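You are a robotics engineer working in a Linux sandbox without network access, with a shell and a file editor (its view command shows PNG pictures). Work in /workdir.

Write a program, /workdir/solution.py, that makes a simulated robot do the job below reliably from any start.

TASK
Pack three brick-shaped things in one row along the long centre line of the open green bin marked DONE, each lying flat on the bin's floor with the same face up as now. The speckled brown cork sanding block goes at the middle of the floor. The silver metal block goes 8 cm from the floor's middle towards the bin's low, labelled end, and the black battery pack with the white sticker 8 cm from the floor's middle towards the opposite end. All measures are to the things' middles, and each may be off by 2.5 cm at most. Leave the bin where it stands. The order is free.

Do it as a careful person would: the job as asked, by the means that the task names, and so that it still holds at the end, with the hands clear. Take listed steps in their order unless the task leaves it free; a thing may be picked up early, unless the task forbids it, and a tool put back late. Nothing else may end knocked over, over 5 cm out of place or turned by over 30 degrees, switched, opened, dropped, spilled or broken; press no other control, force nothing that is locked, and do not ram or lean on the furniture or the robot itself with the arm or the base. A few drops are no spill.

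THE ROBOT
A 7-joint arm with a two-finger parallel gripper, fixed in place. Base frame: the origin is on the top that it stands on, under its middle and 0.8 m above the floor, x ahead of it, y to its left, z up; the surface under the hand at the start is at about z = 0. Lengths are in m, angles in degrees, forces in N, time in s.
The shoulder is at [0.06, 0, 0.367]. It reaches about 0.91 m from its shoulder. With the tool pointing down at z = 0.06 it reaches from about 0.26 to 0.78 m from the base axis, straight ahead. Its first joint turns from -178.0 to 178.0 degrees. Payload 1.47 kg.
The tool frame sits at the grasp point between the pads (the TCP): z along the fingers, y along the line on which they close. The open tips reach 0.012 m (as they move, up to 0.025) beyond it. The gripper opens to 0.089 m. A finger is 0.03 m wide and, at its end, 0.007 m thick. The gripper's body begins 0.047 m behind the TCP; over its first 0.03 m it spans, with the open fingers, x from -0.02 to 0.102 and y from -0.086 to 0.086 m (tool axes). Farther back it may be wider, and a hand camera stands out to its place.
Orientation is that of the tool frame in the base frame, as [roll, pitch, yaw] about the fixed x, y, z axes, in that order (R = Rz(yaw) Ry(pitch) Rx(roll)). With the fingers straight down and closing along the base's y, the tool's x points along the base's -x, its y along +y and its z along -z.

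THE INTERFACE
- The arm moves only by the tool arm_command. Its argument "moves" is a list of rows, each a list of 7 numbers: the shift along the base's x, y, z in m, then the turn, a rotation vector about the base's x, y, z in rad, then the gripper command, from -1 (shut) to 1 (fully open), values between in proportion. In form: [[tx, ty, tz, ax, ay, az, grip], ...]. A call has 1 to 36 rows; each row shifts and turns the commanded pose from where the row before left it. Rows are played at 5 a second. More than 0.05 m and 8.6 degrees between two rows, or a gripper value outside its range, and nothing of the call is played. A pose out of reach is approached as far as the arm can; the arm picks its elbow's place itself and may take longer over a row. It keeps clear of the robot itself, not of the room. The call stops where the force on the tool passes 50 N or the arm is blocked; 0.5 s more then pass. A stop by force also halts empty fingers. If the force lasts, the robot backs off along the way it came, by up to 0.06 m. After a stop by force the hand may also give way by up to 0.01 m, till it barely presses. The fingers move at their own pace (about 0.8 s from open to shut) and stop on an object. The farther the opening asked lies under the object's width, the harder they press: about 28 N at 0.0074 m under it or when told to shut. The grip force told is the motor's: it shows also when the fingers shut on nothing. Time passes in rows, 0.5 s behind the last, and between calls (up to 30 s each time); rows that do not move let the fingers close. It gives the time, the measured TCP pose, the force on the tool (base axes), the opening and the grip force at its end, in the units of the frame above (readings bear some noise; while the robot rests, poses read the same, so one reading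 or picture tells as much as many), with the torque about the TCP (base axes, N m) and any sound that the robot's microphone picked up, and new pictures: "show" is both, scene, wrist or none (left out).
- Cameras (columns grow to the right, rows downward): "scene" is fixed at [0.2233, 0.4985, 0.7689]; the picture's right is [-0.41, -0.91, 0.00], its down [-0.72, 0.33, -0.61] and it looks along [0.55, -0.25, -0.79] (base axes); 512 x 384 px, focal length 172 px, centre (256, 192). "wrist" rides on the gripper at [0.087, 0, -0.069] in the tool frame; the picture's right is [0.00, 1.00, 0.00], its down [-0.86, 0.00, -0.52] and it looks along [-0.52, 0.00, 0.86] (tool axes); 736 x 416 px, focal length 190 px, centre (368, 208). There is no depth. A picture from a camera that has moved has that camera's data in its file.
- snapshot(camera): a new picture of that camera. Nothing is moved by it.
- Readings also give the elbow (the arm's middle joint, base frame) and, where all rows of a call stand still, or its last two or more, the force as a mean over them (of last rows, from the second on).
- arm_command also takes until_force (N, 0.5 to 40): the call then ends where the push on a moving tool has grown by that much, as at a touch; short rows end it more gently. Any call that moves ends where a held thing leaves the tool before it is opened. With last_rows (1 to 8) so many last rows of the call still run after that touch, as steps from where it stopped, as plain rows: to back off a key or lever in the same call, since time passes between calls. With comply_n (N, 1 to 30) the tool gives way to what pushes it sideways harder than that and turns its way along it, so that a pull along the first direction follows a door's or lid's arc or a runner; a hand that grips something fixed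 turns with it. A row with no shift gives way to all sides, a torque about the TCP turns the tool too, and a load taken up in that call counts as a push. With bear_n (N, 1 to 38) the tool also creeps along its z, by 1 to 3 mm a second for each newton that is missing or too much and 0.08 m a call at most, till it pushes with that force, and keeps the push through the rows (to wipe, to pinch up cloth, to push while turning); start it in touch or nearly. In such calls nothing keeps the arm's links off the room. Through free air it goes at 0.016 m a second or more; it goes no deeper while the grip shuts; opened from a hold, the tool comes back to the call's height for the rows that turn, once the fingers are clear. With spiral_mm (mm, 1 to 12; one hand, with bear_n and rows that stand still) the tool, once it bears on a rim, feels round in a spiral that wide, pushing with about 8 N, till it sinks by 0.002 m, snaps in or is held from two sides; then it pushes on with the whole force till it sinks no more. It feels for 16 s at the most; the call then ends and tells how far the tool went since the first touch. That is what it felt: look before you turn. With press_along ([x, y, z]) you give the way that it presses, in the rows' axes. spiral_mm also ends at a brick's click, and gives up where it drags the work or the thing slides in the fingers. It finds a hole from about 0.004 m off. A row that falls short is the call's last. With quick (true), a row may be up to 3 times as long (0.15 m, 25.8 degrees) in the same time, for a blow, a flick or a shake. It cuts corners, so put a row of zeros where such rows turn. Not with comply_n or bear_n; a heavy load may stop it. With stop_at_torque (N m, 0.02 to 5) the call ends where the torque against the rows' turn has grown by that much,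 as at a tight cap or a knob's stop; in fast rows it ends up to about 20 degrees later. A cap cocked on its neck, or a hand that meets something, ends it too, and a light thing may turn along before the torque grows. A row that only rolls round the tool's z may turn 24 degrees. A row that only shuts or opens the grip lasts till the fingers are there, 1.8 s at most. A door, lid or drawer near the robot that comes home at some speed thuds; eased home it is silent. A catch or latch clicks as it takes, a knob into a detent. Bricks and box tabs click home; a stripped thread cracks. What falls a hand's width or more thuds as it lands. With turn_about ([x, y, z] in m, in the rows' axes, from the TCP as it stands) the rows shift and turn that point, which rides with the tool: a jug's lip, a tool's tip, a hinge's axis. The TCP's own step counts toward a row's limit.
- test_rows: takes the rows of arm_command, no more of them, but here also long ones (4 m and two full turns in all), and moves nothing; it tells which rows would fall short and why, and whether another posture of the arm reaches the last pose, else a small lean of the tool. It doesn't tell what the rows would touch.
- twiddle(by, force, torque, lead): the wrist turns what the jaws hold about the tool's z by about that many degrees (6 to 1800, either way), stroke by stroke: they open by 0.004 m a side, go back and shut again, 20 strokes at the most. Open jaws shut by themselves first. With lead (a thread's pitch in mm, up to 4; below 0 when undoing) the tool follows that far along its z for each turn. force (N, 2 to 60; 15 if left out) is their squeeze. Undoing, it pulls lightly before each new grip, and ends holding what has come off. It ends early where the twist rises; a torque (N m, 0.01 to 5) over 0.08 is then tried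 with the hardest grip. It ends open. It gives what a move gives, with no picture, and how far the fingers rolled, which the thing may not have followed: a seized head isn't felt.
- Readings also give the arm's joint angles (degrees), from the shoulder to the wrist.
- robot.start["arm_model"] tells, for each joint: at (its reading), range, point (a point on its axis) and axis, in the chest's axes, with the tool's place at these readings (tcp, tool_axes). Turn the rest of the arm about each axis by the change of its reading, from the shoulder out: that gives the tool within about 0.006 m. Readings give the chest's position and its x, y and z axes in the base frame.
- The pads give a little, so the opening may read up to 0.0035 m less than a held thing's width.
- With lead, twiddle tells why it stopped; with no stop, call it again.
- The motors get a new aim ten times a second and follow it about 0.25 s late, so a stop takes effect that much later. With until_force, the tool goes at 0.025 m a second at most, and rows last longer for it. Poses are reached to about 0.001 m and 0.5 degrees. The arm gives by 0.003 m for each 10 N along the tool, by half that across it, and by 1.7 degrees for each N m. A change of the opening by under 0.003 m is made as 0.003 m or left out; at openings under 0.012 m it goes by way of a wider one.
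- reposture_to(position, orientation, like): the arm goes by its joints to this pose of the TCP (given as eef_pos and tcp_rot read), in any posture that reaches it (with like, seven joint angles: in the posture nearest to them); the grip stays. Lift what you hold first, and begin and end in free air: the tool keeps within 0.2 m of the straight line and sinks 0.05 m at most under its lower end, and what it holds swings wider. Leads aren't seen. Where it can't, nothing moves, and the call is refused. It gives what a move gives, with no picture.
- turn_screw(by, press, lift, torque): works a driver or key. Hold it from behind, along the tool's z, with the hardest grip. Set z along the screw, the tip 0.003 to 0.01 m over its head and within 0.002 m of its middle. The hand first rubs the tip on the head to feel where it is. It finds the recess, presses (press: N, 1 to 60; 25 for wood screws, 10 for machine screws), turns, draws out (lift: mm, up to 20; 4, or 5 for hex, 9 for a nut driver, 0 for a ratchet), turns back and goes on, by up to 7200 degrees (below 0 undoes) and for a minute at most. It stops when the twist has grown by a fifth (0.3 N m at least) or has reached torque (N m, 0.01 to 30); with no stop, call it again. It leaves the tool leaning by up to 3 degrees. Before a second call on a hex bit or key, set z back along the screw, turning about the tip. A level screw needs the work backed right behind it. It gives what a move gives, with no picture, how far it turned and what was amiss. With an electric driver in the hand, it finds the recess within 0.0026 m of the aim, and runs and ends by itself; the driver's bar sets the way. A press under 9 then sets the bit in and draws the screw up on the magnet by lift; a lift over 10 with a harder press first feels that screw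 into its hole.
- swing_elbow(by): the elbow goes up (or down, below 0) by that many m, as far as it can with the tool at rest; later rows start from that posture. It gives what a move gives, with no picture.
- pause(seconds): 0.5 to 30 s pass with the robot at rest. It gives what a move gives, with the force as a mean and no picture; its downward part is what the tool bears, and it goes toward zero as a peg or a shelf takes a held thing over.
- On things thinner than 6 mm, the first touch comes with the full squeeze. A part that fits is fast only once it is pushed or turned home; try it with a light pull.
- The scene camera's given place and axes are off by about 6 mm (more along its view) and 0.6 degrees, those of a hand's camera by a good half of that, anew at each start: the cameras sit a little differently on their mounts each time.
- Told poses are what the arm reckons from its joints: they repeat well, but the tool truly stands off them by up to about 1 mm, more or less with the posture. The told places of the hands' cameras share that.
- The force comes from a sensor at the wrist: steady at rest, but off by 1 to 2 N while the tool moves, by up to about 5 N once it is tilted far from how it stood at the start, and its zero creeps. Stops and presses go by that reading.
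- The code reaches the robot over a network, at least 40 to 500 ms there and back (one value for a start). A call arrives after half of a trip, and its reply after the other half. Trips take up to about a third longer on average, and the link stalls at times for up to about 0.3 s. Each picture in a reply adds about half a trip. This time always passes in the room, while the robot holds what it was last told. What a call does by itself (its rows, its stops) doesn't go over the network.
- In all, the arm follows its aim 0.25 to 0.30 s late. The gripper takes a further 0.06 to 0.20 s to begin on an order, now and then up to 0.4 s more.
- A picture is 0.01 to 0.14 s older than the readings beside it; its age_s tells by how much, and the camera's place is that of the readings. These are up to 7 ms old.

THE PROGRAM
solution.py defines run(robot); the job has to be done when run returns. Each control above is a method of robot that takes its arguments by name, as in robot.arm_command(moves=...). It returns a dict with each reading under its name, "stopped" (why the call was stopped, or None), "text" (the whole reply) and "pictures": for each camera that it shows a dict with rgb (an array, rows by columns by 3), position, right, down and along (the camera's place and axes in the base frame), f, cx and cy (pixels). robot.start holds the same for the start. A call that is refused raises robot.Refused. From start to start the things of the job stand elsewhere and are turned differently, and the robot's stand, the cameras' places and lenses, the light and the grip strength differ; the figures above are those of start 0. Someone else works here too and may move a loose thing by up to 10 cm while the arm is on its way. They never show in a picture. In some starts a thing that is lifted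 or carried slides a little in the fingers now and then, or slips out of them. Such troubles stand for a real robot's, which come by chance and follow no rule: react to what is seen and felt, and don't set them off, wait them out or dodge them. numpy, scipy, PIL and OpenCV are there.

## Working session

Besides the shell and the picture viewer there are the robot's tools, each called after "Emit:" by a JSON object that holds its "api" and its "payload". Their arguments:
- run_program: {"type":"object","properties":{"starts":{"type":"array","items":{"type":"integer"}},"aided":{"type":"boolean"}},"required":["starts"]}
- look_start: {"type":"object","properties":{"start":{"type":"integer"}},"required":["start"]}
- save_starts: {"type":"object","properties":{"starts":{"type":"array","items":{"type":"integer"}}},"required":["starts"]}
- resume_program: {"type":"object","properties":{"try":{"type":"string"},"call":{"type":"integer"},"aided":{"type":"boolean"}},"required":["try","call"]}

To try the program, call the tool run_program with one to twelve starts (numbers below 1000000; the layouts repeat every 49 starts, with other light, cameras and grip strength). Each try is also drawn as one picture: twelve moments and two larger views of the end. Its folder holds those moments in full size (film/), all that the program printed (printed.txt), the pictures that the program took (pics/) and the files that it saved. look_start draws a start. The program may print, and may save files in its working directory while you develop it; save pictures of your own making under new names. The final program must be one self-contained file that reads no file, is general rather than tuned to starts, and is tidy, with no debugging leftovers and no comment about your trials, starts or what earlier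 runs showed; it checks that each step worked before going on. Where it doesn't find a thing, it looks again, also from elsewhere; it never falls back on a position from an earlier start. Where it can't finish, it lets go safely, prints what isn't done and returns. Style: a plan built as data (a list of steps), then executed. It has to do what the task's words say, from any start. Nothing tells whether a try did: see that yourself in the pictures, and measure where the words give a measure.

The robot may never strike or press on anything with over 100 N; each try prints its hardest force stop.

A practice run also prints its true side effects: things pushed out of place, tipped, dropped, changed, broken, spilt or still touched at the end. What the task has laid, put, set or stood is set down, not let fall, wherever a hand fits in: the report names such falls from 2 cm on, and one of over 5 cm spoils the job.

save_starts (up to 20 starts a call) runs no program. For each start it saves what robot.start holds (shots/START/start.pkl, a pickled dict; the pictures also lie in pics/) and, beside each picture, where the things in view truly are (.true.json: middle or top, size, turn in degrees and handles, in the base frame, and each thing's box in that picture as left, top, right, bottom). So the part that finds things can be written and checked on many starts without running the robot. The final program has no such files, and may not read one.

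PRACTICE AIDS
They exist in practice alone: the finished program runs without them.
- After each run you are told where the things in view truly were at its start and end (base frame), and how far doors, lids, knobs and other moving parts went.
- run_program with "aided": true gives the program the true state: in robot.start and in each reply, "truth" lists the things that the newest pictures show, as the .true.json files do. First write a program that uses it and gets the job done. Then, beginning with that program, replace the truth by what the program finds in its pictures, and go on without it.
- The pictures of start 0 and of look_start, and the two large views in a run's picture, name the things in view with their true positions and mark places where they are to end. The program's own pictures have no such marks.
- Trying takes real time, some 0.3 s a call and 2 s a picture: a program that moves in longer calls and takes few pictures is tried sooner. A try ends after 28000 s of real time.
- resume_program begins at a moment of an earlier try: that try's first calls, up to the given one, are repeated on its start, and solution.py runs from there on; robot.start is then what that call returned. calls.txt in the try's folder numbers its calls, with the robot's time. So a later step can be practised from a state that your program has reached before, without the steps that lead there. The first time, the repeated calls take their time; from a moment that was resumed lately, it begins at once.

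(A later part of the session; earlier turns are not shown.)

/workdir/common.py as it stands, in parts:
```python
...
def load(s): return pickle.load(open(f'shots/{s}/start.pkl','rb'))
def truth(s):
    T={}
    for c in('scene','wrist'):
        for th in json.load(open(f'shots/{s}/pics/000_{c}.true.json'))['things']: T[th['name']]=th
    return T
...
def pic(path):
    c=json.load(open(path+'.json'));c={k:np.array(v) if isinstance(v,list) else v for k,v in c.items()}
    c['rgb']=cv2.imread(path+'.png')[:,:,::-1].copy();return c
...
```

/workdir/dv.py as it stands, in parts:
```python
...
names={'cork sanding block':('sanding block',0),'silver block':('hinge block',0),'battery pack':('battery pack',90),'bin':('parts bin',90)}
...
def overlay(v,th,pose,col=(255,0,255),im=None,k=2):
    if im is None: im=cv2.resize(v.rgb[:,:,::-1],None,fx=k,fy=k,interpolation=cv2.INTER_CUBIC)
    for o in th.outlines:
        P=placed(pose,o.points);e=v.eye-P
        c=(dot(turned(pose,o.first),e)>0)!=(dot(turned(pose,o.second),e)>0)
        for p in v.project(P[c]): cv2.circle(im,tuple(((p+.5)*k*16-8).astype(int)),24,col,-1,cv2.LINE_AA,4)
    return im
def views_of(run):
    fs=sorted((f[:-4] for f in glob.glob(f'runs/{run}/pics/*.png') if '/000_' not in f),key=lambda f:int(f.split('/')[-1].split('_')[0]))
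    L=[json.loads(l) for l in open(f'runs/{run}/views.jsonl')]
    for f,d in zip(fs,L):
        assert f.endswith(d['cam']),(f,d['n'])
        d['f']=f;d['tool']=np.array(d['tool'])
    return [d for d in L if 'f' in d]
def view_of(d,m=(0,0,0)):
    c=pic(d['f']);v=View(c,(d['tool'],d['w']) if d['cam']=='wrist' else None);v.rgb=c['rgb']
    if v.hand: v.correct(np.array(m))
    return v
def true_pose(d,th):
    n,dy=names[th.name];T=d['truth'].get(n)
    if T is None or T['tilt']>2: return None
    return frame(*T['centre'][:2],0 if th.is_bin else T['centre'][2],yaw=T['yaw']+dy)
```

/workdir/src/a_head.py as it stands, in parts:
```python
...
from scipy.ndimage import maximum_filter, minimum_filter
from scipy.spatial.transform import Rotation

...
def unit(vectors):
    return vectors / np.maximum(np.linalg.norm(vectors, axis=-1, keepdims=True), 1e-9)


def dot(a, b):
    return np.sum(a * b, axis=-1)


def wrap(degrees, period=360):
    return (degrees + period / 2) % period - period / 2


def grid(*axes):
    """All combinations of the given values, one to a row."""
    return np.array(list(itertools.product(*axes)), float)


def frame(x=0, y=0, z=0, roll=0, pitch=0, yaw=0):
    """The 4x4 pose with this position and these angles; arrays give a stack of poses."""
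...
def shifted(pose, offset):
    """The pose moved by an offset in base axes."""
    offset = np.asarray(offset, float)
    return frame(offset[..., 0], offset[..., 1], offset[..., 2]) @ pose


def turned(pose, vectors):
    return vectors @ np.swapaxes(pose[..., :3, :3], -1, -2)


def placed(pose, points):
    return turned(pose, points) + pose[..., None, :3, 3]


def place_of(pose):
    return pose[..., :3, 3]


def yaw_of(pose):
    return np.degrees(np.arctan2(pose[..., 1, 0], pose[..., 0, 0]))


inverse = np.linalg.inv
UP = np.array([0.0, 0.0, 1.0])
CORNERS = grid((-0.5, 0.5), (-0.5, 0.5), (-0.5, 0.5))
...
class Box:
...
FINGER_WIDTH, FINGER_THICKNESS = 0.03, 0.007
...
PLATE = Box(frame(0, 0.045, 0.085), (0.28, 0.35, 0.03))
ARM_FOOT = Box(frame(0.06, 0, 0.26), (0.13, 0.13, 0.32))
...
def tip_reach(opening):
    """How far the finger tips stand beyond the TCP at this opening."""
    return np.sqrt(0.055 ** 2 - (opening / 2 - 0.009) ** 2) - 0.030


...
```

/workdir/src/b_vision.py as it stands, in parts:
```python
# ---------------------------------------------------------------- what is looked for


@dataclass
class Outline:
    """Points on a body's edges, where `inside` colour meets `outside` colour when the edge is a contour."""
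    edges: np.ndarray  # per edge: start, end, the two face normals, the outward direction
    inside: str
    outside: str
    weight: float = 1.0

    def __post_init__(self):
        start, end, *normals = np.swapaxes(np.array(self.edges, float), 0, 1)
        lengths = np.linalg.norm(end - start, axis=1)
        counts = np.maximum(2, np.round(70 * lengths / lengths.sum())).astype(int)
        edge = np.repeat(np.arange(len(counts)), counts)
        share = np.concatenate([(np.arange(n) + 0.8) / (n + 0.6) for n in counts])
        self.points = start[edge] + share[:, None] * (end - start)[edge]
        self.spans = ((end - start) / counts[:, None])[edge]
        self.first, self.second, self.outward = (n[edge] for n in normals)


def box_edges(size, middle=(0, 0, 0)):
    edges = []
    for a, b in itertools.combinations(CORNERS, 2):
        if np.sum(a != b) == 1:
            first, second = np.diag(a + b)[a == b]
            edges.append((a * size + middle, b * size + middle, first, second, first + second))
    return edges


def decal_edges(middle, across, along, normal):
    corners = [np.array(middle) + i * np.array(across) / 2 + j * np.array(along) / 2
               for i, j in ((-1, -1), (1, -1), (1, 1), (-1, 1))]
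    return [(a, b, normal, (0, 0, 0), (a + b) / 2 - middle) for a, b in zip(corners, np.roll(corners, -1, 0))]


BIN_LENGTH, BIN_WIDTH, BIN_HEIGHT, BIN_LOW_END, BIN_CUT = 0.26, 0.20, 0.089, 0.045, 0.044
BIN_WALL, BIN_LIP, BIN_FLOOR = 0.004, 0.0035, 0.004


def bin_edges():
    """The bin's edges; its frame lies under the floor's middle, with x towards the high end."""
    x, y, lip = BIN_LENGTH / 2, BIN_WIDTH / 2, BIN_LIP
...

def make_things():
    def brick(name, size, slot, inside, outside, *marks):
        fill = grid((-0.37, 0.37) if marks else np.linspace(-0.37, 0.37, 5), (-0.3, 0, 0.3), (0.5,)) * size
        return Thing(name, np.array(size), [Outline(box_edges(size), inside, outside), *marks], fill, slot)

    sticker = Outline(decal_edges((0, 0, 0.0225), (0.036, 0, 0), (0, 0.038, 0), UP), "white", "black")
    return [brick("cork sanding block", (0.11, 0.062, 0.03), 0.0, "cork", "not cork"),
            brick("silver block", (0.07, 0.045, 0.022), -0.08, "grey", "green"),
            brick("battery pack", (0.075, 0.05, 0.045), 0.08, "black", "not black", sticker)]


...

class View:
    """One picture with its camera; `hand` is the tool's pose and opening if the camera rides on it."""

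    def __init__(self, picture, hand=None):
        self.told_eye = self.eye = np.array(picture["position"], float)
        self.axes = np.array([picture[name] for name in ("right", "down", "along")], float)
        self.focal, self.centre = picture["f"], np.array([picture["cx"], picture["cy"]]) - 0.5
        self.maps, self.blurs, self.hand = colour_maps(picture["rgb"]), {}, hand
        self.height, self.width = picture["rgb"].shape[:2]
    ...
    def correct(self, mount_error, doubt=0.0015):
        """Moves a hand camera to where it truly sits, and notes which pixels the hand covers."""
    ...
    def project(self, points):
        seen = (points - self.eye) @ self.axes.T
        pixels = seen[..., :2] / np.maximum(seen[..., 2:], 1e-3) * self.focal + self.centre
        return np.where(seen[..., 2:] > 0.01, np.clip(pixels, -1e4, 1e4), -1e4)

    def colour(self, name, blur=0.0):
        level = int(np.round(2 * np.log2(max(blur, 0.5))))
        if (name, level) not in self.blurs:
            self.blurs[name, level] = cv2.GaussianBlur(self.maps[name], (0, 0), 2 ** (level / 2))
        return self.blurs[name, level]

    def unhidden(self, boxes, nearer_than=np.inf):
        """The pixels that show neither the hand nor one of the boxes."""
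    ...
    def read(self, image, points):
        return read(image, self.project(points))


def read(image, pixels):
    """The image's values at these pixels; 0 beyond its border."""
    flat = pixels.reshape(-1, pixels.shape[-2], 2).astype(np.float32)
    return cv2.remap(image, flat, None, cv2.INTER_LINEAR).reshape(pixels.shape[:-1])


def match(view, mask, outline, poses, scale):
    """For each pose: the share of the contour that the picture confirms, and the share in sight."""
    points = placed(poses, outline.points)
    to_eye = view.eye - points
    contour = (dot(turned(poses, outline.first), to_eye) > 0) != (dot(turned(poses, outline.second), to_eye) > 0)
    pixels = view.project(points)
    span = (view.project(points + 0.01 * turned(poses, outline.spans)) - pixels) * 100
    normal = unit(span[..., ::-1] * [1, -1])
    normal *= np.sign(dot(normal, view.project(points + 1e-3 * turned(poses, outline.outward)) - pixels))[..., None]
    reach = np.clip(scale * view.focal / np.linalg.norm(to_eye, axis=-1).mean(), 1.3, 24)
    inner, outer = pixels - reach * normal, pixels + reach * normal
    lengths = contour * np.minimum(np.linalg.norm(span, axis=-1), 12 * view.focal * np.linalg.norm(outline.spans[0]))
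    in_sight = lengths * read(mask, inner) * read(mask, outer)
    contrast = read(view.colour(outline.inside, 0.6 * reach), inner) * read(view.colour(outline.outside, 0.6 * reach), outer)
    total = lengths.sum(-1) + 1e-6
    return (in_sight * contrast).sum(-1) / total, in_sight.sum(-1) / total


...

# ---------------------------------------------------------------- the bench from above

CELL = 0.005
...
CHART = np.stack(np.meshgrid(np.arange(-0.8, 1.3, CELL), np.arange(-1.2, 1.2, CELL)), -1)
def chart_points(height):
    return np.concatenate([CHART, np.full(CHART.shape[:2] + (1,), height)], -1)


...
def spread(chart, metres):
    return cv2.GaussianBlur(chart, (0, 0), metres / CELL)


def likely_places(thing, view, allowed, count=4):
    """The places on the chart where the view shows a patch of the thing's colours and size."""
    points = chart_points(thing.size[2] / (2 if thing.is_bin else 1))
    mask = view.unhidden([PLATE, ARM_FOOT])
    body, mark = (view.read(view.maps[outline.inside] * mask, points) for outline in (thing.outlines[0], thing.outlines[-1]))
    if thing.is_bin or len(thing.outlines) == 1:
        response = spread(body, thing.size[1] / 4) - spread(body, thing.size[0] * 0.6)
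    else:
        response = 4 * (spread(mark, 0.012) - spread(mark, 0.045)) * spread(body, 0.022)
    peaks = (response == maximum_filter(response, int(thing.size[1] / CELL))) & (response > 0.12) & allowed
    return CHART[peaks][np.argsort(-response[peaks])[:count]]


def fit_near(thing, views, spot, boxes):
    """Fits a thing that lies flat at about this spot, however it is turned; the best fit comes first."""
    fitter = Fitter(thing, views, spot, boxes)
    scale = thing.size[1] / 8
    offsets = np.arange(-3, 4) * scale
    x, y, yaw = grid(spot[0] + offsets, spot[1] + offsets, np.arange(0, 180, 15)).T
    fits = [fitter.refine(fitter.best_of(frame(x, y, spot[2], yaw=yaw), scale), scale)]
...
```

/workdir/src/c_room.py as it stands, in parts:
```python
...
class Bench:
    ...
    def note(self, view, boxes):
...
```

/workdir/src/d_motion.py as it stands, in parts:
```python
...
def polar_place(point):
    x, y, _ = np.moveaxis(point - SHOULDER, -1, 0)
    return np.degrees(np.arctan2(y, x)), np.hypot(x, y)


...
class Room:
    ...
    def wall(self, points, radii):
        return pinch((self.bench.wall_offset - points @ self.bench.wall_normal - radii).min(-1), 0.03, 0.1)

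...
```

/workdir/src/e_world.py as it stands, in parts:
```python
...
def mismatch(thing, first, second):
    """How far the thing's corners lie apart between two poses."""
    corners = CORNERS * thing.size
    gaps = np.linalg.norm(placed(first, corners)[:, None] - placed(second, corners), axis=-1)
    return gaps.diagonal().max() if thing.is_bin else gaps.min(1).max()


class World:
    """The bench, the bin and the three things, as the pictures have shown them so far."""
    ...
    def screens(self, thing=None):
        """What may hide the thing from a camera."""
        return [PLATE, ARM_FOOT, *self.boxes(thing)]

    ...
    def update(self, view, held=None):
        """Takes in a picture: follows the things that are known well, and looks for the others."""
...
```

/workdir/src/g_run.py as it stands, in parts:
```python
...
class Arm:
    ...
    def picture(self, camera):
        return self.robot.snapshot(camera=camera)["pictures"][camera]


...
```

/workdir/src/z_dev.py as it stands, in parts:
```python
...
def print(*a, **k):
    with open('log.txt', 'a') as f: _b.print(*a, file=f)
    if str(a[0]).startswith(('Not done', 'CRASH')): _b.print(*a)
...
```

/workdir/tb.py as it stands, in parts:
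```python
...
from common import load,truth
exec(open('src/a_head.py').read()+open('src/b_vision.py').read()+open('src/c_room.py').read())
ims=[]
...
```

View /workdir/v/a.png

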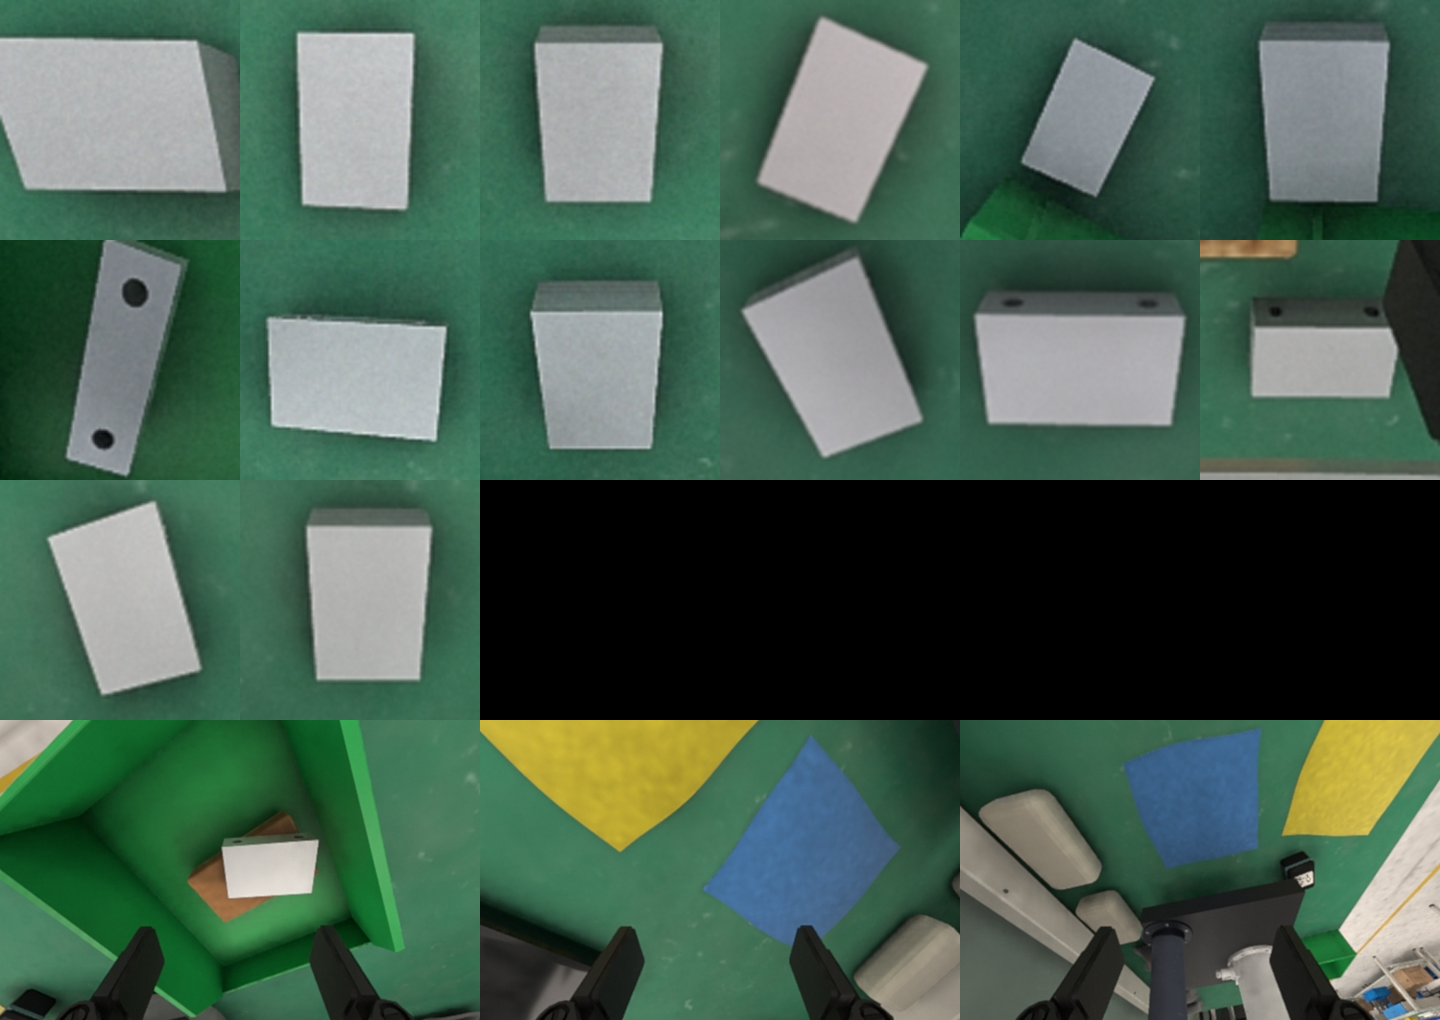

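```bash
cd /workdir; cp -r src src_v1; python - <<'E'
s=open('src/b_vision.py').read()
head='''# ---------------------------------------------------------------- what is looked for


@dataclass
class Outline:
    """Points on a body's edges, where `inside` colour meets `outside` colour when the edge is a contour."""
    edges: list  # per edge: start, end, the two face normals, the outward direction
    inside: str
    outside: str
    weight: float = 1.0

    def __post_init__(self):
        start, end, *normals = np.swapaxes(np.array(self.edges, float), 0, 1)
        lengths = np.linalg.norm(end - start, axis=1)
        counts = np.ceil(min(6 * len(lengths), 70) * lengths / lengths.sum()).astype(int)
        edge = np.repeat(np.arange(len(counts)), counts)
        share = np.concatenate([(np.arange(count) + 0.8) / (count + 0.6) for count in counts])
        self.points = start[edge] + share[:, None] * (end - start)[edge]
        self.spans = ((end - start) / counts[:, None])[edge]
        self.first, self.second, self.outward = (normal[edge] for normal in normals)


def solid_edges(corners):
    """The edges of the convex body with these corners."""
    hull = ConvexHull(corners)
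    normals = hull.equations[:, :3]
    return [(*hull.points[np.delete(hull.simplices[face], corner)], normals[face], normals[other], normals[face] + normals[other])
            for face, others in enumerate(hull.neighbors) for corner, other in enumerate(others)
            if face < other and normals[face] @ normals[other] < 0.98]


def chamfered(size, chamfer):
    return np.vstack([CORNERS * (np.array(size) - 2 * chamfer * (1 - axis)) for axis in np.eye(3)])


def decal_edges(middle, across, along, normal):
    corners = np.array(middle) + np.array([(-1, -1), (1, -1), (1, 1), (-1, 1)]) @ np.array([across, along]) / 2
    return [(a, b, normal, (0, 0, 0), (a + b) / 2 - middle) for a, b in zip(corners, np.roll(corners, -1, 0))]


BIN_LENGTH, BIN_WIDTH, BIN_HEIGHT, BIN_LOW_END, BIN_CUT = 0.26, 0.20, 0.089, 0.045, 0.044
BIN_WALL, BIN_LIP, BIN_FLOOR = 0.004, 0.0035, 0.004


def bin_walls(pose):
    x, y, thick = BIN_LENGTH / 2, BIN_WIDTH / 2, BIN_WALL + BIN_LIP
    inset = (BIN_WALL - BIN_LIP) / 2
    walls = [Box(frame(end * (x - BIN_WALL / 2), 0, height / 2), (BIN_WALL, BIN_WIDTH, height))
             for end, height in ((1, BIN_HEIGHT), (-1, BIN_LOW_END + 0.003))]
    for side in (inset - y, y - inset):
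        walls += [Box(frame(BIN_CUT / 2, side, BIN_HEIGHT / 2), (BIN_LENGTH - BIN_CUT, thick, BIN_HEIGHT)),
                  Box(frame(BIN_CUT - x, side, 0.045, pitch=45), (0.064, thick, 0.064))]
    return [Box(pose @ wall.pose, wall.size) for wall in walls]


def finger_outline(opening):
    size, tip = np.array([FINGER_WIDTH, FINGER_THICKNESS, 0.014]), tip_reach(opening)
    edges = [edge for side in (-1, 1)
             for edge in solid_edges(CORNERS * size + (0, side * (opening + FINGER_THICKNESS) / 2, tip - size[2] / 2))
             if max(edge[0][2], edge[1][2]) > tip - 0.001]
    return Outline(edges, "black", "not black")


@dataclass(eq=False)
class Thing:
    name: str
    size: np.ndarray  # long side, short side, height
    colour: str
    outlines: list
    slot: float = None  # its goal along the bin's centre line, towards the high end
    looks: tuple = None  # how its top and its underside differ
    pose: np.ndarray = None
    doubt: float = np.inf  # how far off the pose may be
    support: float = 0.0  # how well the last picture bore the pose out
    last_seen: np.ndarray = None
    set_down: bool = False

    @property
    def is_bin(self):
        return self.slot is None

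    @cached_property
    def fill(self):
        """Points that show its colour from any side."""
        if self.is_bin:
            return grid(np.linspace(-0.1, 0.11, 6), np.linspace(-0.085, 0.085, 5), (0.045,))
        return grid(np.linspace(-0.4, 0.4, 5), (-0.3, 0, 0.3), (-0.1, 0.35)) * self.size

    def boxes(self):
        if self.pose is None:
            return []
        return bin_walls(self.pose) if self.is_bin else [Box(self.pose, self.size)]


def make_bricks():
    """The three things, in the order in which none has to be carried over another."""
    battery, cork, silver = np.array([(0.075, 0.05, 0.045), (0.11, 0.062, 0.03), (0.07, 0.045, 0.022)])
    sticker = Outline(decal_edges((0, 0, battery[2] / 2), (0.036, 0, 0), (0, 0.038, 0), UP), "white", "black")
    return [Thing("battery pack", battery, "black or white",
                  [Outline(solid_edges(chamfered(battery, 0.004)), "black", "not black"), sticker], 0.08, ("white", "black")),
            Thing("cork sanding block", cork, "cork",
                  [Outline(solid_edges(CORNERS * cork), "cork", "not cork")], 0.0, ("speckled", "not speckled")),
            Thing("silver block", silver, "grey", [Outline(solid_edges(CORNERS * silver), "dull", "not dull")], -0.08)]


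def make_bin():
    """The bin; its frame lies under the floor's middle, with x towards the high end."""
    x, y = BIN_LENGTH / 2, BIN_WIDTH / 2
    side = np.array([(-x, y, 0), (x, y, 0), (-x, y, BIN_LOW_END),
                     (BIN_CUT - x, y + BIN_LIP, BIN_HEIGHT), (x, y + BIN_LIP, BIN_HEIGHT)])
    label = decal_edges((-x, 0, 0.022), (0, 0.155, 0), (0, 0, 0.035), (-1, 0, 0))
    return Thing("bin", np.array([BIN_LENGTH, BIN_WIDTH, BIN_HEIGHT]), "bin", [
        Outline(solid_edges(np.vstack([side, side * [1, -1, 1]])), "bin", "not bin"), Outline(label, "dull", "not dull", 0.3)])


# ---------------------------------------------------------------- pictures


def above(values, level, softness):
    return 0.5 + 0.5 * np.tanh((values - level) / softness)


def colour_maps(rgb):
    """For each kind of surface, how much each pixel looks like it (0 to 1)."""
    smooth = cv2.GaussianBlur(rgb.astype(np.float32), (0, 0), 0.6) + 8
    light = smooth[..., 1]
    red, blue = np.log(smooth[..., 0] / light), np.log(smooth[..., 2] / light)
    grain = np.abs(np.log(light / cv2.GaussianBlur(light, (0, 0), 3)))
    green = above(-red, 0.3, 0.08) * above(-blue, 0.04, 0.06)
    matlike = (red < -0.45) & (blue < -0.12) & (blue > -0.42) & (light > 55)
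    known = matlike.mean() > 0.02
    mat_blue = np.median(blue[matlike]) if known else -0.27
    light = light / (np.percentile(light[matlike], 60) if known else 115.0)
    bin_green = green * above(-blue, 0.14 - mat_blue, 0.05)
    plain = above(-np.hypot(red, blue), -0.3, 0.08)
    maps = {"bin": bin_green, "mat": green - bin_green, "plain": plain, "bright": above(light, 1.05, 0.1),
            "cork": above(red, 0.02, 0.08) * above(-blue, 0.17, 0.06) * above(blue + 1.5 * red, -0.55, 0.1),
            "speckled": above(cv2.GaussianBlur(grain, (0, 0), 3), 0.03, 0.01),
            "dull": above(-np.hypot(red, blue), -0.38, 0.08) * above(light, 0.42, 0.08),
            "grey": plain * above(light, 0.62, 0.08), "white": plain * above(light, 1.0, 0.2),
            "black": above(-light, -0.72, 0.12) * above(red, -0.42, 0.1)}
    maps["black or white"] = np.maximum(maps["black"], plain)
    maps.update({"not " + name: 1 - maps[name] for name in ("bin", "cork", "speckled", "dull", "black")})
    return {name: values.astype(np.float32) for name, values in maps.items()}


'''
view=s[s.index('class View:'):s.index('def match(')]
fit='''@dataclass
class Trace:
    """What a view shows across the points of a contour; one row for each pose."""
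    points: np.ndarray
    across: np.ndarray  # the direction out of the contour, square to the line of sight
    in_sight: np.ndarray  # each point's share of the contour, 0 where it is hidden
    strength: np.ndarray  # how clearly there is an edge near it
    offset: np.ndarray  # how far out that edge lies


def trace(view, mask, outline, poses, step):
    """Looks across the outline's contour, four steps to each side, for its edge in the picture."""
    points = placed(poses, outline.points)
    rays = unit(points - view.eye)
    contour = (dot(turned(poses, outline.first), rays) < 0) != (dot(turned(poses, outline.second), rays) < 0)
    across = np.cross(turned(poses, outline.spans), rays)
    lengths = contour * np.linalg.norm(across, axis=-1)
    across = unit(across) * np.sign(dot(across, turned(poses, outline.outward)))[..., None]
    pixel = max(np.median((points - view.eye) @ view.axes[2]), 0.05) / view.focal
    step, steps = max(step, 0.7 * pixel), np.arange(-6, 7)
    pixels = view.project(points)
    line = pixels[..., None, :] + steps[:, None] * (view.project(points + step * across) - pixels)[..., None, :]
    inside, outside = (read(view.colour(name, 0.6 * step / pixel), line) for name in (outline.inside, outline.outside))
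    contrast = inside[..., :-4] * outside[..., 4:] * np.exp(-(steps[2:-2] / 4.5) ** 4)
    offset = step * (contrast ** 3 @ steps[2:-2]) / (np.sum(contrast ** 3, -1) + 1e-6)
    in_sight = lengths * read(mask, line[..., [4, 8], :]).prod(-1) / (lengths.sum(-1, keepdims=True) + 1e-9)
    return Trace(points, across, in_sight, above(contrast.max(-1), 0.4, 0.15), offset)


ANY_WAY = np.eye(6)  # ways to move, as rows: shift along and turn about the base axes
ON_THE_LEVEL, SHIFTING = ANY_WAY[[0, 1, 5]], ANY_WAY[:3]


@dataclass
class Fit:
    pose: np.ndarray
    support: float  # how well the pictures bear it out, 0 to 1
    in_sight: float  # share of its contour that isn't hidden
    doubt: float


class Fitter:
    """Fits a thing's outlines to a set of views, in which the boxes may hide part of it."""

    def __init__(self, thing, views, near, boxes, freedoms=ON_THE_LEVEL):
        self.thing, self.views, self.freedoms, self.lever = thing, views, freedoms, thing.size[0] / 3
        ranges = [np.linalg.norm(view.eye - near) for view in views]
        self.masks = [view.unhidden(boxes, np.inf if thing.is_bin else far) for view, far in zip(views, ranges)]
        doubts = np.array([0.01 * far + (0.001 if view.hand else 0.01) for view, far in zip(views, ranges)])
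        self.weights, self.doubt = 1 / doubts / np.sum(1 / doubts), doubts.min()

    def traces(self, poses, step):
        return [(weight * outline.weight, trace(view, mask, outline, poses, step)) for outline in self.thing.outlines
                for view, mask, weight in zip(self.views, self.masks, self.weights)]

    def equations(self, poses, traces):
        """The least-squares equations for the move that lays each pose's contour on the edges found."""
        matrix = vector = 0
        for weight, found in traces:
            turning = np.cross(found.points - place_of(poses)[:, None], found.across) / self.lever
            slopes = np.concatenate([found.across, turning], -1) @ self.freedoms.T
            weighted = np.swapaxes(slopes * (weight * found.in_sight * found.strength)[..., None], 1, 2)
            matrix, vector = matrix + weighted @ slopes, vector + weighted @ found.offset[..., None]
        return matrix + 0.01 * np.eye(len(self.freedoms)), vector

    def improved(self, poses, step):
        moves = np.linalg.solve(*self.equations(poses, self.traces(poses, step)))[..., 0] @ self.freedoms
        poses = shifted(poses, moves[:, :3])
        poses[:, :3, :3] = Rotation.from_rotvec(moves[:, 3:] / self.lever).as_matrix() @ poses[:, :3, :3]
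        return poses

    def shown(self, colour, points, weights=1):
        """How much these points show the colour, as far as they are in sight."""
        shown, in_sight = 0.01, 0.02
        for view, mask, weight in zip(self.views, self.masks, self.weights):
            seen = weight * weights * view.read(mask, points)
            shown, in_sight = shown + np.mean(seen * view.read(view.maps[colour], points), -1), in_sight + np.mean(seen, -1)
        return shown / in_sight

    def judged(self, poses, step=0.0008):
        """The fits of these poses, the best first."""
        traces = self.traces(poses, step)
        sums = np.array([[weight * np.sum(found.in_sight * found.strength, -1), weight * found.in_sight.sum(-1)]
                         for weight, found in traces])
        confirmed, in_sight = np.swapaxes(sums.reshape(len(self.thing.outlines), -1, 2, len(poses)).sum(1), 0, 1)
        supports = np.minimum(confirmed.sum(0) / (in_sight.sum(0) + 0.04), np.min((2 * confirmed + 0.1) / (in_sight + 0.1), 0)
                              + self.thing.is_bin)
        supports *= np.minimum(1, self.shown(self.thing.colour, placed(poses, self.thing.fill)) / 0.75)
        firmness = np.linalg.eigvalsh(self.equations(poses, traces)[0])[:, 0]
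        fits = map(Fit, poses, supports, in_sight[0], self.doubt * np.sqrt(0.3 / np.minimum(firmness, 0.3)))
        return sorted(fits, key=lambda fit: -fit.support)

    def refined(self, poses, step, kept=6):
        """Draws the poses onto the picture's edges, from coarse steps to fine; the best fit comes first."""
        while step > 0.0005:
            poses = self.improved(self.improved(poses, step), step)
            step *= 0.6
            if len(poses) > kept:
                poses = np.array([fit.pose for fit in self.judged(poses, step)[:max(kept, len(poses) // 2)]])
        return self.judged(poses)


def mount_error(views):
    """Where the hand camera sits, against its told place, as the fingers in its pictures show."""
    errors = []
    for view in views:
        tool, opening = view.hand
        fingers = Thing("fingers", np.full(3, FINGER_WIDTH), "black", [finger_outline(opening)], 0)
        fitter = Fitter(fingers, [view], place_of(tool), [], SHIFTING)
        fitter.masks = [np.ones_like(view.maps["mat"])]
        errors.append(place_of(inverse(fitter.refined(tool[None], 0.002)[0].pose) @ tool))
    return np.median(errors, 0)


'''
tail=s[s.index('# ---------------------------------------------------------------- the bench from above'):s.index('def likely_places')]
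tail+='''def likely_places(thing, view, allowed, count=4):
    """The places on the chart where the view shows a patch of the thing's colours and size."""
    points = chart_points(thing.size[2] / (2 if thing.is_bin else 1))
    mask = view.unhidden([PLATE, ARM_FOOT])
    if thing.colour == "black or white":
        dark, light = (view.read(view.maps[colour] * mask, points) for colour in ("black", "white"))
        response = 4 * (spread(light, 0.012) - spread(light, 0.045)) * spread(dark, 0.022)
    else:
        patch = view.read(view.maps[thing.colour] * mask, points)
        response = spread(patch, thing.size[1] / 4) - spread(patch, thing.size[0] * 0.6)
    peaks = (response == maximum_filter(response, int(thing.size[1] / CELL))) & (response > 0.12) & allowed
    return CHART[peaks][np.argsort(-response[peaks])[:count]]


def fit_near(thing, views, spot, boxes):
    """Fits a thing that lies flat at about this spot, however it is turned; the best fit comes first."""
    turns = np.arange(0, 360, 15) if thing.is_bin else np.arange(0, 180, 22.5)
    return Fitter(thing, views, spot, boxes).refined(frame(*spot, yaw=turns), thing.size[1] / 10, 8 if thing.is_bin else 3)
'''
open('src/b_vision.py','w').write(head+view+fit+tail)
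s=open('src/a_head.py').read()
s=s.replace("from scipy.spatial.transform import Rotation","from scipy.spatial import ConvexHull\nfrom scipy.spatial.transform import Rotation")
open('src/a_head.py','w').write(s)
s=open('src/e_world.py').read().replace('make_things','make_bricks');open('src/e_world.py','w').write(s)
E
cat > ev1.py <<'E'
# local fits on run pictures, from the truth
exec(open('dv.py').read())
import pickle
R={}
for r in sorted(glob.glob('runs/010_*')):
    V=[d for d in views_of(r[5:]) if d['cam']=='wrist'];seen=set();U=[]
    for d in V:
        k=tuple(np.round(d['tool'][:3,:].ravel()*[3,3,3,30]*1 if 0 else (d['tool'][:3]*[3,3,3,30]).ravel()))
        if k not in seen: seen.add(k);U.append(d)
    ms=[mount_error([View(pic(d['f']),(d['tool'],d['w']))]) for d in U[:8] if not d['held']]
    m=np.median(ms,0);print(r,len(U),'mount',m*1000,'sd',np.std(ms,0)*1000)
    W=World()
    for d in U:
        v=view_of(d,m)
        for th in W.things:
            T=true_pose(d,th)
            if T is not None: th.pose=T
        for th in W.things:
            T=true_pose(d,th)
            if T is None or T[2,3]>.04: continue
            F=Fitter(th,[v],place_of(T),W.screens(th));t0=time.time()
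            f=F.refined((T@frame(.003,-.002,yaw=2))[None],.002)[0]
            if f.in_sight>.3: R.setdefault(th.name,[]).append((f.support,f.in_sight,f.doubt*1000,np.linalg.norm(place_of(f.pose-T))*1000,abs(wrap(yaw_of(f.pose)-yaw_of(T))),np.linalg.norm(v.eye-place_of(T)),time.time()-t0,d['f']))
pickle.dump(R,open('v/ev1.pkl','wb'))
for n,L in R.items():
    A=np.array([l[:-1] for l in L]);print(n,len(A))
    for lo,hi in((0,5),(5,8),(8,99)):
        B=A[(A[:,2]>=lo)&(A[:,2]<hi)]
        if len(B): print('  doubt',lo,hi,len(B),'support',np.percentile(B[:,0],[0,5,25,50]),'err',np.percentile(B[:,3],[50,90,100]),'yaw',np.percentile(B[:,4],[50,90,100]),'t %.3f'%B[:,6].mean())
    for l in sorted(L)[:4]: print('    ',np.array(l[:-2]),l[-1][5:])
E
python ev1.py
```

```text
runs/010_start13 43 mount [ 0.329  1.237 -3.554] sd [0.205 0.471 0.542]
runs/010_start2 14 mount [ 0.848  1.155 -3.088] sd [0.343 0.285 0.459]
runs/010_start24 44 mount [-0.934  0.745 -0.625] sd [0.64  0.315 0.496]
runs/010_start3 19 mount [3.329 1.963 2.354] sd [4.471 0.774 0.65 ]
runs/010_start5 11 mount [-3.432  1.029  5.929] sd [0.582 0.372 0.49 ]
runs/010_start9 14 mount [ 3.12  -1.303 -5.518] sd [0.297 0.098 0.621]
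bin 97
  doubt 0 5 38 support [0.932 0.938 0.946 0.953] err [1.359 2.462 3.82 ] yaw [0.238 0.645 0.994] t 0.009
  doubt 5 8 39 support [0.564 0.652 0.76  0.922] err [ 2.157  3.256 12.033] yaw [0.195 0.582 1.507] t 0.008
  doubt 8 99 20 support [0.235 0.627 0.843 0.889] err [ 3.36   9.384 11.448] yaw [0.282 0.654 0.992] t 0.008
     [ 0.235  0.338 15.821  7.077  0.618  0.473] 010_start5/pics/011_wrist
     [0.564 0.774 6.114 1.266 0.206 0.338] 010_start2/pics/144_wrist
     [0.581 0.833 6.943 1.097 0.472 0.327] 010_start5/pics/069_wrist
     [ 0.647  0.324 10.758  1.296  0.166  0.396] 010_start24/pics/120_wrist
battery pack 83
  doubt 0 5 50 support [0.765 0.827 0.936 0.973] err [1.433 3.367 5.488] yaw [0.467 1.02  5.007] t 0.008
  doubt 5 8 18 support [0.681 0.713 0.741 0.767] err [4.125 7.926 9.641] yaw [3.401 6.939 8.739] t 0.006
  doubt 8 99 15 support [0.512 0.561 0.762 0.856] err [ 3.215  8.775 15.155] yaw [ 3.062  9.007 10.254] t 0.008
     [ 0.512  0.373 10.578  8.446  3.062  0.299] 010_start3/pics/052_wrist
     [ 0.583  0.372 10.896  8.995  2.133  0.302] 010_start3/pics/042_wrist
     [ 0.645  0.778 15.4   15.155  5.725  0.629] 010_start24/pics/095_wrist
     [0.681 0.735 7.42  9.641 0.482 0.418] 010_start9/pics/077_wrist
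cork sanding block 86
  doubt 0 5 58 support [0.641 0.933 0.953 0.959] err [1.636 2.816 4.323] yaw [0.394 0.77  1.095] t 0.005
  doubt 5 8 11 support [0.723 0.737 0.905 0.95 ] err [2.416 6.619 7.993] yaw [0.653 2.244 2.98 ] t 0.004
  doubt 8 99 17 support [0.057 0.448 0.808 0.873] err [ 6.591 11.449 20.435] yaw [1.567 4.774 5.59 ] t 0.004
     [ 0.057  0.407 13.894  2.815  0.988  0.4  ] 010_start13/pics/067_wrist
     [ 0.545  0.364 12.495  1.549  0.54   0.254] 010_start5/pics/103_wrist
     [ 0.551  0.359 12.429  1.514  0.634  0.254] 010_start5/pics/064_wrist
     [0.641 0.775 4.348 4.323 0.869 0.233] 010_start13/pics/364_wrist
silver block 70
  doubt 0 5 44 support [0.826 0.944 0.959 0.96 ] err [1.181 2.925 6.236] yaw [0.458 0.882 0.949] t 0.003
  doubt 5 8 18 support [0.905 0.917 0.952 0.96 ] err [2.769 4.698 4.964] yaw [0.288 0.937 1.267] t 0.003
  doubt 8 99 8 support [0.725 0.743 0.801 0.898] err [3.515 5.003 6.2  ] yaw [1.604 3.426 4.614] t 0.003
     [ 0.725  0.506 15.194  2.578  2.219  0.46 ] 010_start13/pics/552_wrist
     [ 0.775  0.439 17.359  3.241  2.917  0.479] 010_start13/pics/523_wrist
     [ 0.809  0.542 15.507  1.53   4.614  0.495] 010_start13/pics/459_wrist
     [0.826 1.    3.606 0.31  0.416 0.191] 010_start13/pics/364_wrist
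```

```bash
cd /workdir; cat > t.py <<'E'
exec(open('dv.py').read())
from scipy.optimize import least_squares
for r in sorted(glob.glob('runs/010_*')):
    V=[d for d in views_of(r[5:]) if d['cam']=='wrist'];seen=set();U=[]
    for d in V:
        k=tuple(np.round((d['tool'][:3]*[3,3,3,30]).ravel()))
        if k not in seen: seen.add(k);U.append(d)
    m=np.median([mount_error([View(pic(d['f']),(d['tool'],d['w']))]) for d in U[:8] if not d['held']],0)
    W=World();A=[];b=[];w=[]
    for d in U:
        v=view_of(d,m)
        for th in W.things:
            T=true_pose(d,th)
            if T is not None: th.pose=T
        for th in W.things:
            T=true_pose(d,th)
            if T is None or T[2,3]>.04: continue
            F=Fitter(th,[v],place_of(T),W.screens(th));f=F.refined(T[None],.002)[0]
            if f.support<.85 or f.doubt>.007: continue
            for wt,t in F.traces(f.pose[None],.0008):
                k=(t.in_sight*t.strength)[0]>1e-3
                P=t.points[0][k];Pt=placed(T@inverse(f.pose),P);D=t.across[0][k];res=t.offset[0][k]+dot(P-Pt,D)
                Rt=d['tool'][:3,:3];Dt=D@Rt;L=(P-v.eye)@Rt
                A.append(-np.c_[Dt,np.cross(L,Dt)]);b.append(res);w.append(np.ones(k.sum())*.2/np.linalg.norm(L,axis=1))
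    A=np.vstack(A);b=np.concatenate(b);w=np.concatenate(w)
    x=least_squares(lambda x:(A@x-b)*w,np.zeros(6),loss='soft_l1',f_scale=.001).x
    print(r,'finger',m*1000,'extra',x[:3]*1000,'rot',np.degrees(x[3:]),'rms',np.std(b*w)*1000,np.std((A@x-b)*w)*1000)
ims=[]
W=World()
for run,f,i in(('010_start2','144',0),('010_start5','069',0),('010_start9','077',1),('010_start13','364',2)):
    d=[d for d in views_of(run) if f+'_' in d['f']][0];v=view_of(d);th=W.things[i]
    ims.append(overlay(v,th,true_pose(d,th),k=1))
cv2.imwrite('v/a.png',np.vstack([np.hstack(ims[:2]),np.hstack(ims[2:])]))
E
python t.py
```

```text
runs/010_start13 finger [ 0.329  1.237 -3.554] extra [ 0.48  -0.533 -3.564] rot [-0.134  0.129  0.129] rms 1.2367844570490278 0.9316354582912613
runs/010_start2 finger [ 0.848  1.155 -3.088] extra [ 0.787  0.947 -2.862] rot [0.155 0.078 0.111] rms 1.2682504376388033 0.9899112256916182
runs/010_start24 finger [-0.934  0.745 -0.625] extra [ 1.417 -0.487 -3.263] rot [ 0.299  0.061 -0.435] rms 1.317476737343283 0.9981028891374948
runs/010_start3 finger [3.329 1.963 2.354] extra [-0.186  0.957 -4.096] rot [-0.109  0.676  0.395] rms 1.4924754955971233 0.9021718152838311
runs/010_start5 finger [-3.432  1.029  5.929] extra [ 0.636  0.998 -2.395] rot [ 0.219 -0.252  0.146] rms 1.3474454688023643 0.9719194194036659
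runs/010_start9 finger [ 3.12  -1.303 -5.518] extra [ 0.857 -0.511 -3.21 ] rot [ 0.115 -0.181 -0.182] rms 1.4762765234250521 0.9252528405428855
```

View /workdir/v/a.png

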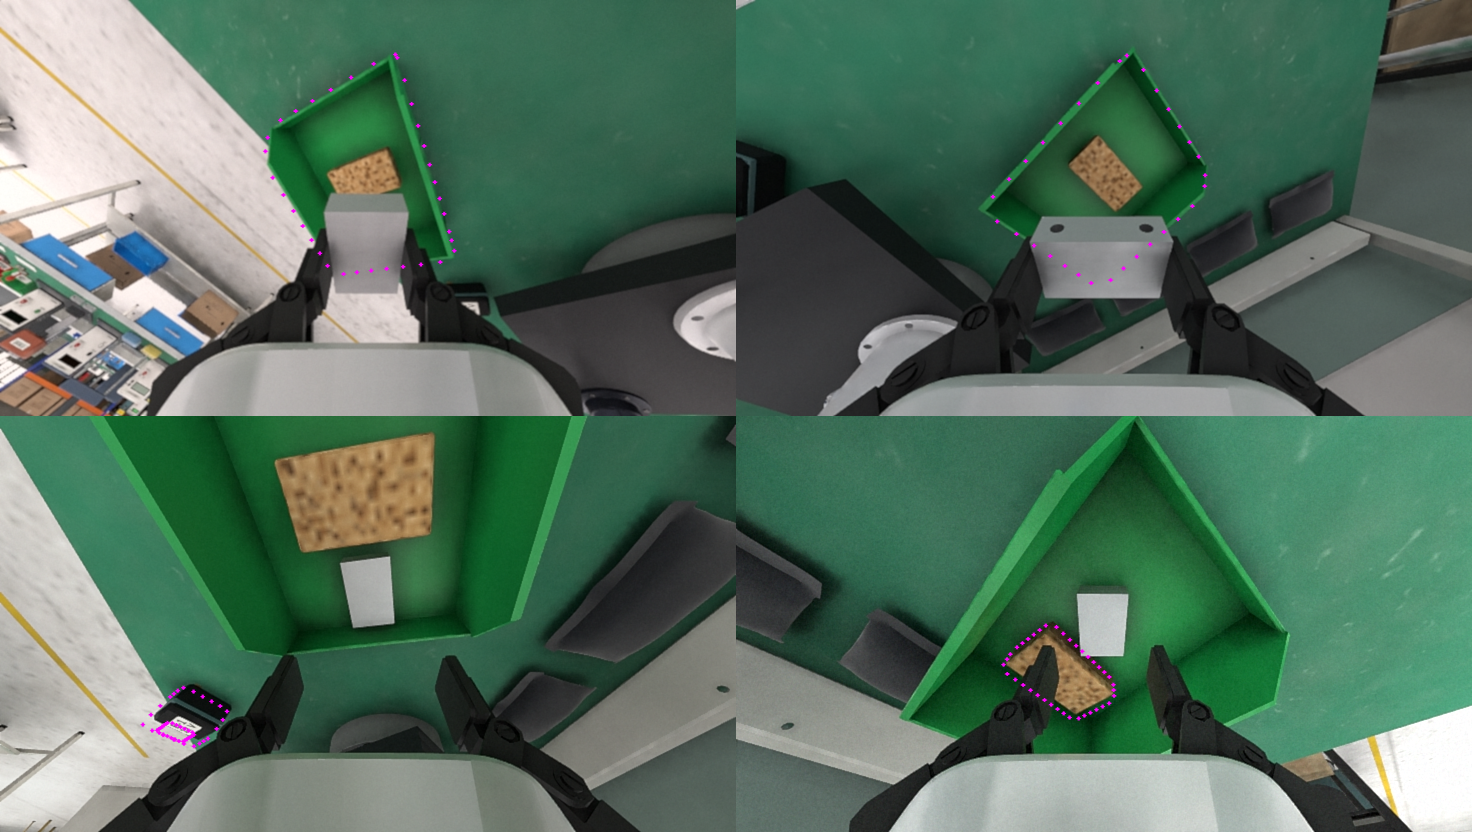

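```bash
cd /workdir; python - <<'E'
s=open('src/b_vision.py').read()
s=s.replace('''    size, tip = np.array([FINGER_WIDTH, FINGER_THICKNESS, 0.014]), tip_reach(opening)
''','''    """The finger ends as a picture shows them, less their rounded edges."""
    size, tip = np.array([FINGER_WIDTH - 0.0015, FINGER_THICKNESS, 0.012]), tip_reach(opening) - 0.003
''')
open('src/b_vision.py','w').write(s)
E
sed -i '/^ims=\[\]/,$d' t.py; cp t.py calib.py; python calib.py
cat > ev2.py <<'E'
# global search on the start pictures: true and false candidates
exec(open('dv.py').read())
import pickle
out=[]
for s in range(60):
    d=load(s);T=truth(s);W=World();tool=frame(*d['eef_pos'],*d['tcp_rot'])
    vs=View(d['pictures']['scene']);vw=View(d['pictures']['wrist'],(tool,d['gripper_width']));vw.correct(mount_error([View(d['pictures']['wrist'],vw.hand)]))
    for v in(vs,vw): W.bench.note(v,W.screens())
    allowed=(W.bench.inside>-0.03)&(polar_place(chart_points(0))[1]<1.0)
    for v in(vs,vw):
        for th in W.things:
            n,dy=names[th.name];t0=time.time()
            for spot in likely_places(th,v,allowed):
                fs=fit_near(th,[v],np.append(spot,0 if th.is_bin else th.size[2]/2),W.screens(th));f=fs[0]
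                e=np.linalg.norm(place_of(f.pose)[:2]-T[n]['centre'][:2]) if n in T else 9
                ey=abs(wrap(yaw_of(f.pose)-T[n]['yaw']-dy,360 if th.is_bin else 180)) if n in T else 0
                riv=max([g.support for g in fs if mismatch(th,g.pose,f.pose)>.03],default=0)
                out.append((s,'W' if v.hand else 'S',th.name[:3],f.support,f.in_sight,f.doubt*1000,e*1000,ey,riv,*place_of(f.pose)[:2]))
            if th.is_bin and n in T: th.pose=frame(*T[n]['centre'][:2],0,yaw=T[n]['yaw']+dy)
pickle.dump(out,open('v/ev2.pkl','wb'))
E
cat > ev2b.py <<'E'
import pickle,numpy as np
np.set_printoptions(suppress=True,precision=2,linewidth=200)
out=pickle.load(open('v/ev2.pkl','rb'))
for n in('bin','bat','cor','sil'):
    for c in 'SW':
        L=[o for o in out if o[1]==c and o[2]==n and o[4]>.3];G=[o for o in L if o[6]<40];B=[o for o in L if o[6]>=40]
        A=np.array([o[3:9] for o in G])
        print(n,c,'true',len({o[0] for o in G}),'supp',np.percentile(A[:,0],[0,10,25,50]),'err',np.percentile(A[:,3],[50,90,100]),'yaw',np.percentile(A[:,4],[50,90,100]),'false',[(o[0],round(o[3],2)) for o in sorted(B,key=lambda o:-o[3])[:6]])
    best={s:max([o[3] for o in out if o[0]==s and o[2]==n and o[6]<40 and o[4]>.3],default=0) for s in range(60)}
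    print('   weak',[(s,round(b,2)) for s,b in best.items() if b<.6])
print('bin wrong yaw',[(o[0],o[1],np.array(o[3:9])) for o in out if o[2]=='bin' and o[6]<60 and o[7]>8 and o[3]>.5])
E
time python ev2.py; python ev2b.py | sed 's/np.float64//g'
```

```text
runs/010_start13 finger [ 0.006  1.228 -6.719] extra [ 1.087 -0.584 -0.769] rot [-0.152  0.1    0.122] rms 1.2564601102525137 1.016615357734432
runs/010_start2 finger [ 0.468  1.144 -6.193] extra [ 1.406  1.069 -0.092] rot [0.176 0.04  0.11 ] rms 1.3256269199998996 0.9925837798254173
runs/010_start24 finger [-1.468  0.716 -3.773] extra [ 2.127 -0.574 -0.477] rot [ 0.27   0.062 -0.431] rms 1.618258260313171 1.0125579553360162
runs/010_start3 finger [ 2.986  1.99  -0.609] extra [ 0.018  1.085 -1.496] rot [-0.075  0.722  0.434] rms 1.7918702842323053 0.974722538874232
runs/010_start5 finger [-3.757  1.034  2.792] extra [1.073 1.091 0.485] rot [ 0.242 -0.253  0.15 ] rms 1.0161074089917626 0.946084062697652
runs/010_start9 finger [ 2.755 -1.289 -8.694] extra [ 1.191 -0.639 -0.454] rot [ 0.085 -0.139 -0.194] rms 1.1006170348673863 0.9241265204174399
bin S true 53 supp [0.69 0.83 0.9  0.96] err [10.11 30.15 37.99] yaw [  0.75 179.62 179.97] false [(53, (0.96)), (4, (0.96)), (59, (0.95)), (45, (0.89)), (26, (0.88)), (43, (0.86))]
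bin W true 52 supp [0.63 0.72 0.92 0.95] err [ 2.59  6.34 38.7 ] yaw [  0.36 179.64 179.88] false [(19, (0.92)), (26, (0.85)), (8, (0.85)), (21, (0.84)), (4, (0.75)), (59, (0.75))]
   weak [(4, 0), (21, 0), (26, 0), (53, 0), (59, 0)]
bat S true 59 supp [0.46 0.74 0.77 0.82] err [ 7.5  14.94 26.75] yaw [ 1.76  5.77 89.32] false [(22, (0.69)), (50, (0.59)), (49, (0.55)), (3, (0.55)), (26, (0.53)), (47, (0.52))]
bat W true 41 supp [0.67 0.74 0.77 0.92] err [2.06 4.65 8.76] yaw [1.23 3.89 6.58] false [(53, (0.58)), (8, (0.47)), (13, (0.45)), (31, (0.44)), (4, (0.43)), (47, (0.4))]
   weak [(12, (0.56))]
cor S true 59 supp [0.8  0.96 0.96 0.96] err [10.1  19.27 27.57] yaw [ 0.88  2.34 25.28] false [(13, (0.71)), (29, (0.68)), (58, (0.65)), (47, (0.59)), (47, (0.54)), (13, (0.5))]
cor W true 44 supp [0.87 0.93 0.95 0.96] err [ 3.25  9.07 24.75] yaw [ 0.55  1.74 70.75] false [(37, (0.75)), (9, (0.69)), (26, (0.67)), (37, (0.63)), (22, (0.63)), (9, (0.63))]
   weak [(11, 0)]
sil S true 56 supp [0.68 0.94 0.96 0.96] err [11.08 19.2  24.18] yaw [0.76 3.13 4.57] false [(42, (0.96)), (22, (0.93)), (5, (0.92)), (46, (0.91)), (36, (0.9)), (27, (0.88))]
sil W true 41 supp [0.68 0.92 0.94 0.96] err [ 4.9  10.43 12.65] yaw [ 1.55  4.59 88.87] false [(58, (0.8)), (7, (0.78)), (45, (0.78)), (36, (0.78)), (48, (0.78)), (21, (0.78))]
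   weak [(26, 0), (33, 0), (39, 0)]
bin wrong yaw [(0, 'W', array([  0.74,   0.67,   8.66,  40.42, 179.86,   0.73])), (3, 'S', array([  0.82,   1.  ,  21.46,  14.4 , 179.61,   0.63])), (3, 'W', array([  0.66,   0.97,   5.79,   4.25, 179.75,   0.43])), (5, 'S', array([  0.69,   1.  ,  20.61,   6.91, 179.63,   0.64])), (8, 'S', array([  0.86,   1.  ,  19.9 ,  28.79, 179.21,   0.5 ])), (8, 'W', array([ 0.85,  0.7 ,  9.04, 42.91, 91.42,  0.73])), (9, 'S', array([ 0.88,  1.  , 26.81, 29.52, 85.14,  0.87])), (10, 'S', array([  0.96,   1.  ,  22.52,  19.94, 179.87,   0.81])), (10, 'W', array([  0.76,   0.43,  11.51,   6.6 , 179.73,   0.76])), (12, 'S', array([  0.91,   1.  ,  21.83,  30.31, 178.02,   0.72])), (13, 'S', array([ 0.9 ,  1.  , 28.43, 34.12, 87.22,  0.85])), (15, 'W', array([  0.81,   0.35,  14.07,   2.03, 179.87,   0.8 ])), (16, 'W', array([  0.81,   0.93,   6.48,  22.71, 179.79,   0.5 ])), (19, 'S', array([  0.7 ,   1.  ,  19.49,   7.4 , 179.52,   0.5 ])), (19, 'W', array([ 0.92,  0.5 , 11.44, 44.01, 91.  ,  0.91])), (20, 'S', array([  0.96,   1.  ,  25.27,  37.9 , 179.97,   0.85])), (22, 'W', array([ 0.82,  0.82,  8.58, 38.7 , 90.08,  0.71])), (24, 'W', array([  0.65,   1.  ,   5.63,   3.63, 179.24,   0.44])), (25, 'S', array([  0.74,   1.  ,  19.25,   2.42, 179.39,   0.44])), (27, 'S', array([  0.88,   1.  ,  20.79,  37.99, 179.19,   0.85])), (33, 'S', array([  0.91,   1.  ,  18.9 ,  16.55, 179.08,   0.47])), (35, 'S', array([  0.74,   1.  ,  20.16,   4.39, 179.94,   0.47])), (36, 'S', array([  0.72,   1.  ,  19.27,  17.19, 179.18,   0.45])), (39, 'W', array([  0.71,   1.  ,   6.9 ,  11.44, 179.67,   0.42])), (41, 'W', array([  0.94,   0.71,   6.42,  13.71, 179.47,   0.93])), (45, 'S', array([  0.89,   1.  ,  26.03,  45.39, 178.65,   0.84])), (52, 'S', array([  0.86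,   1.  ,  18.02,  13.03, 178.99,   0.7 ])), (52, 'W', array([  0.68,   0.96,   6.2 ,   4.08, 179.51,   0.5 ])), (54, 'S', array([  0.87,   1.  ,  18.84,  10.11, 179.64,   0.62])), (55, 'W', array([  0.63,   0.91,   6.11,   0.94, 179.88,   0.52])), (57, 'S', array([  0.91,   1.  ,  19.49,  34.31, 179.74,   0.58])), (58, 'S', array([ 0.86,  1.  , 28.2 , 32.46, 86.84,  0.85])), (58, 'W', array([  0.7 ,   0.95,   6.99,  10.42, 179.33,   0.36]))]
real	0m42.737s
user	0m43.141s
sys	0m0.708s
```

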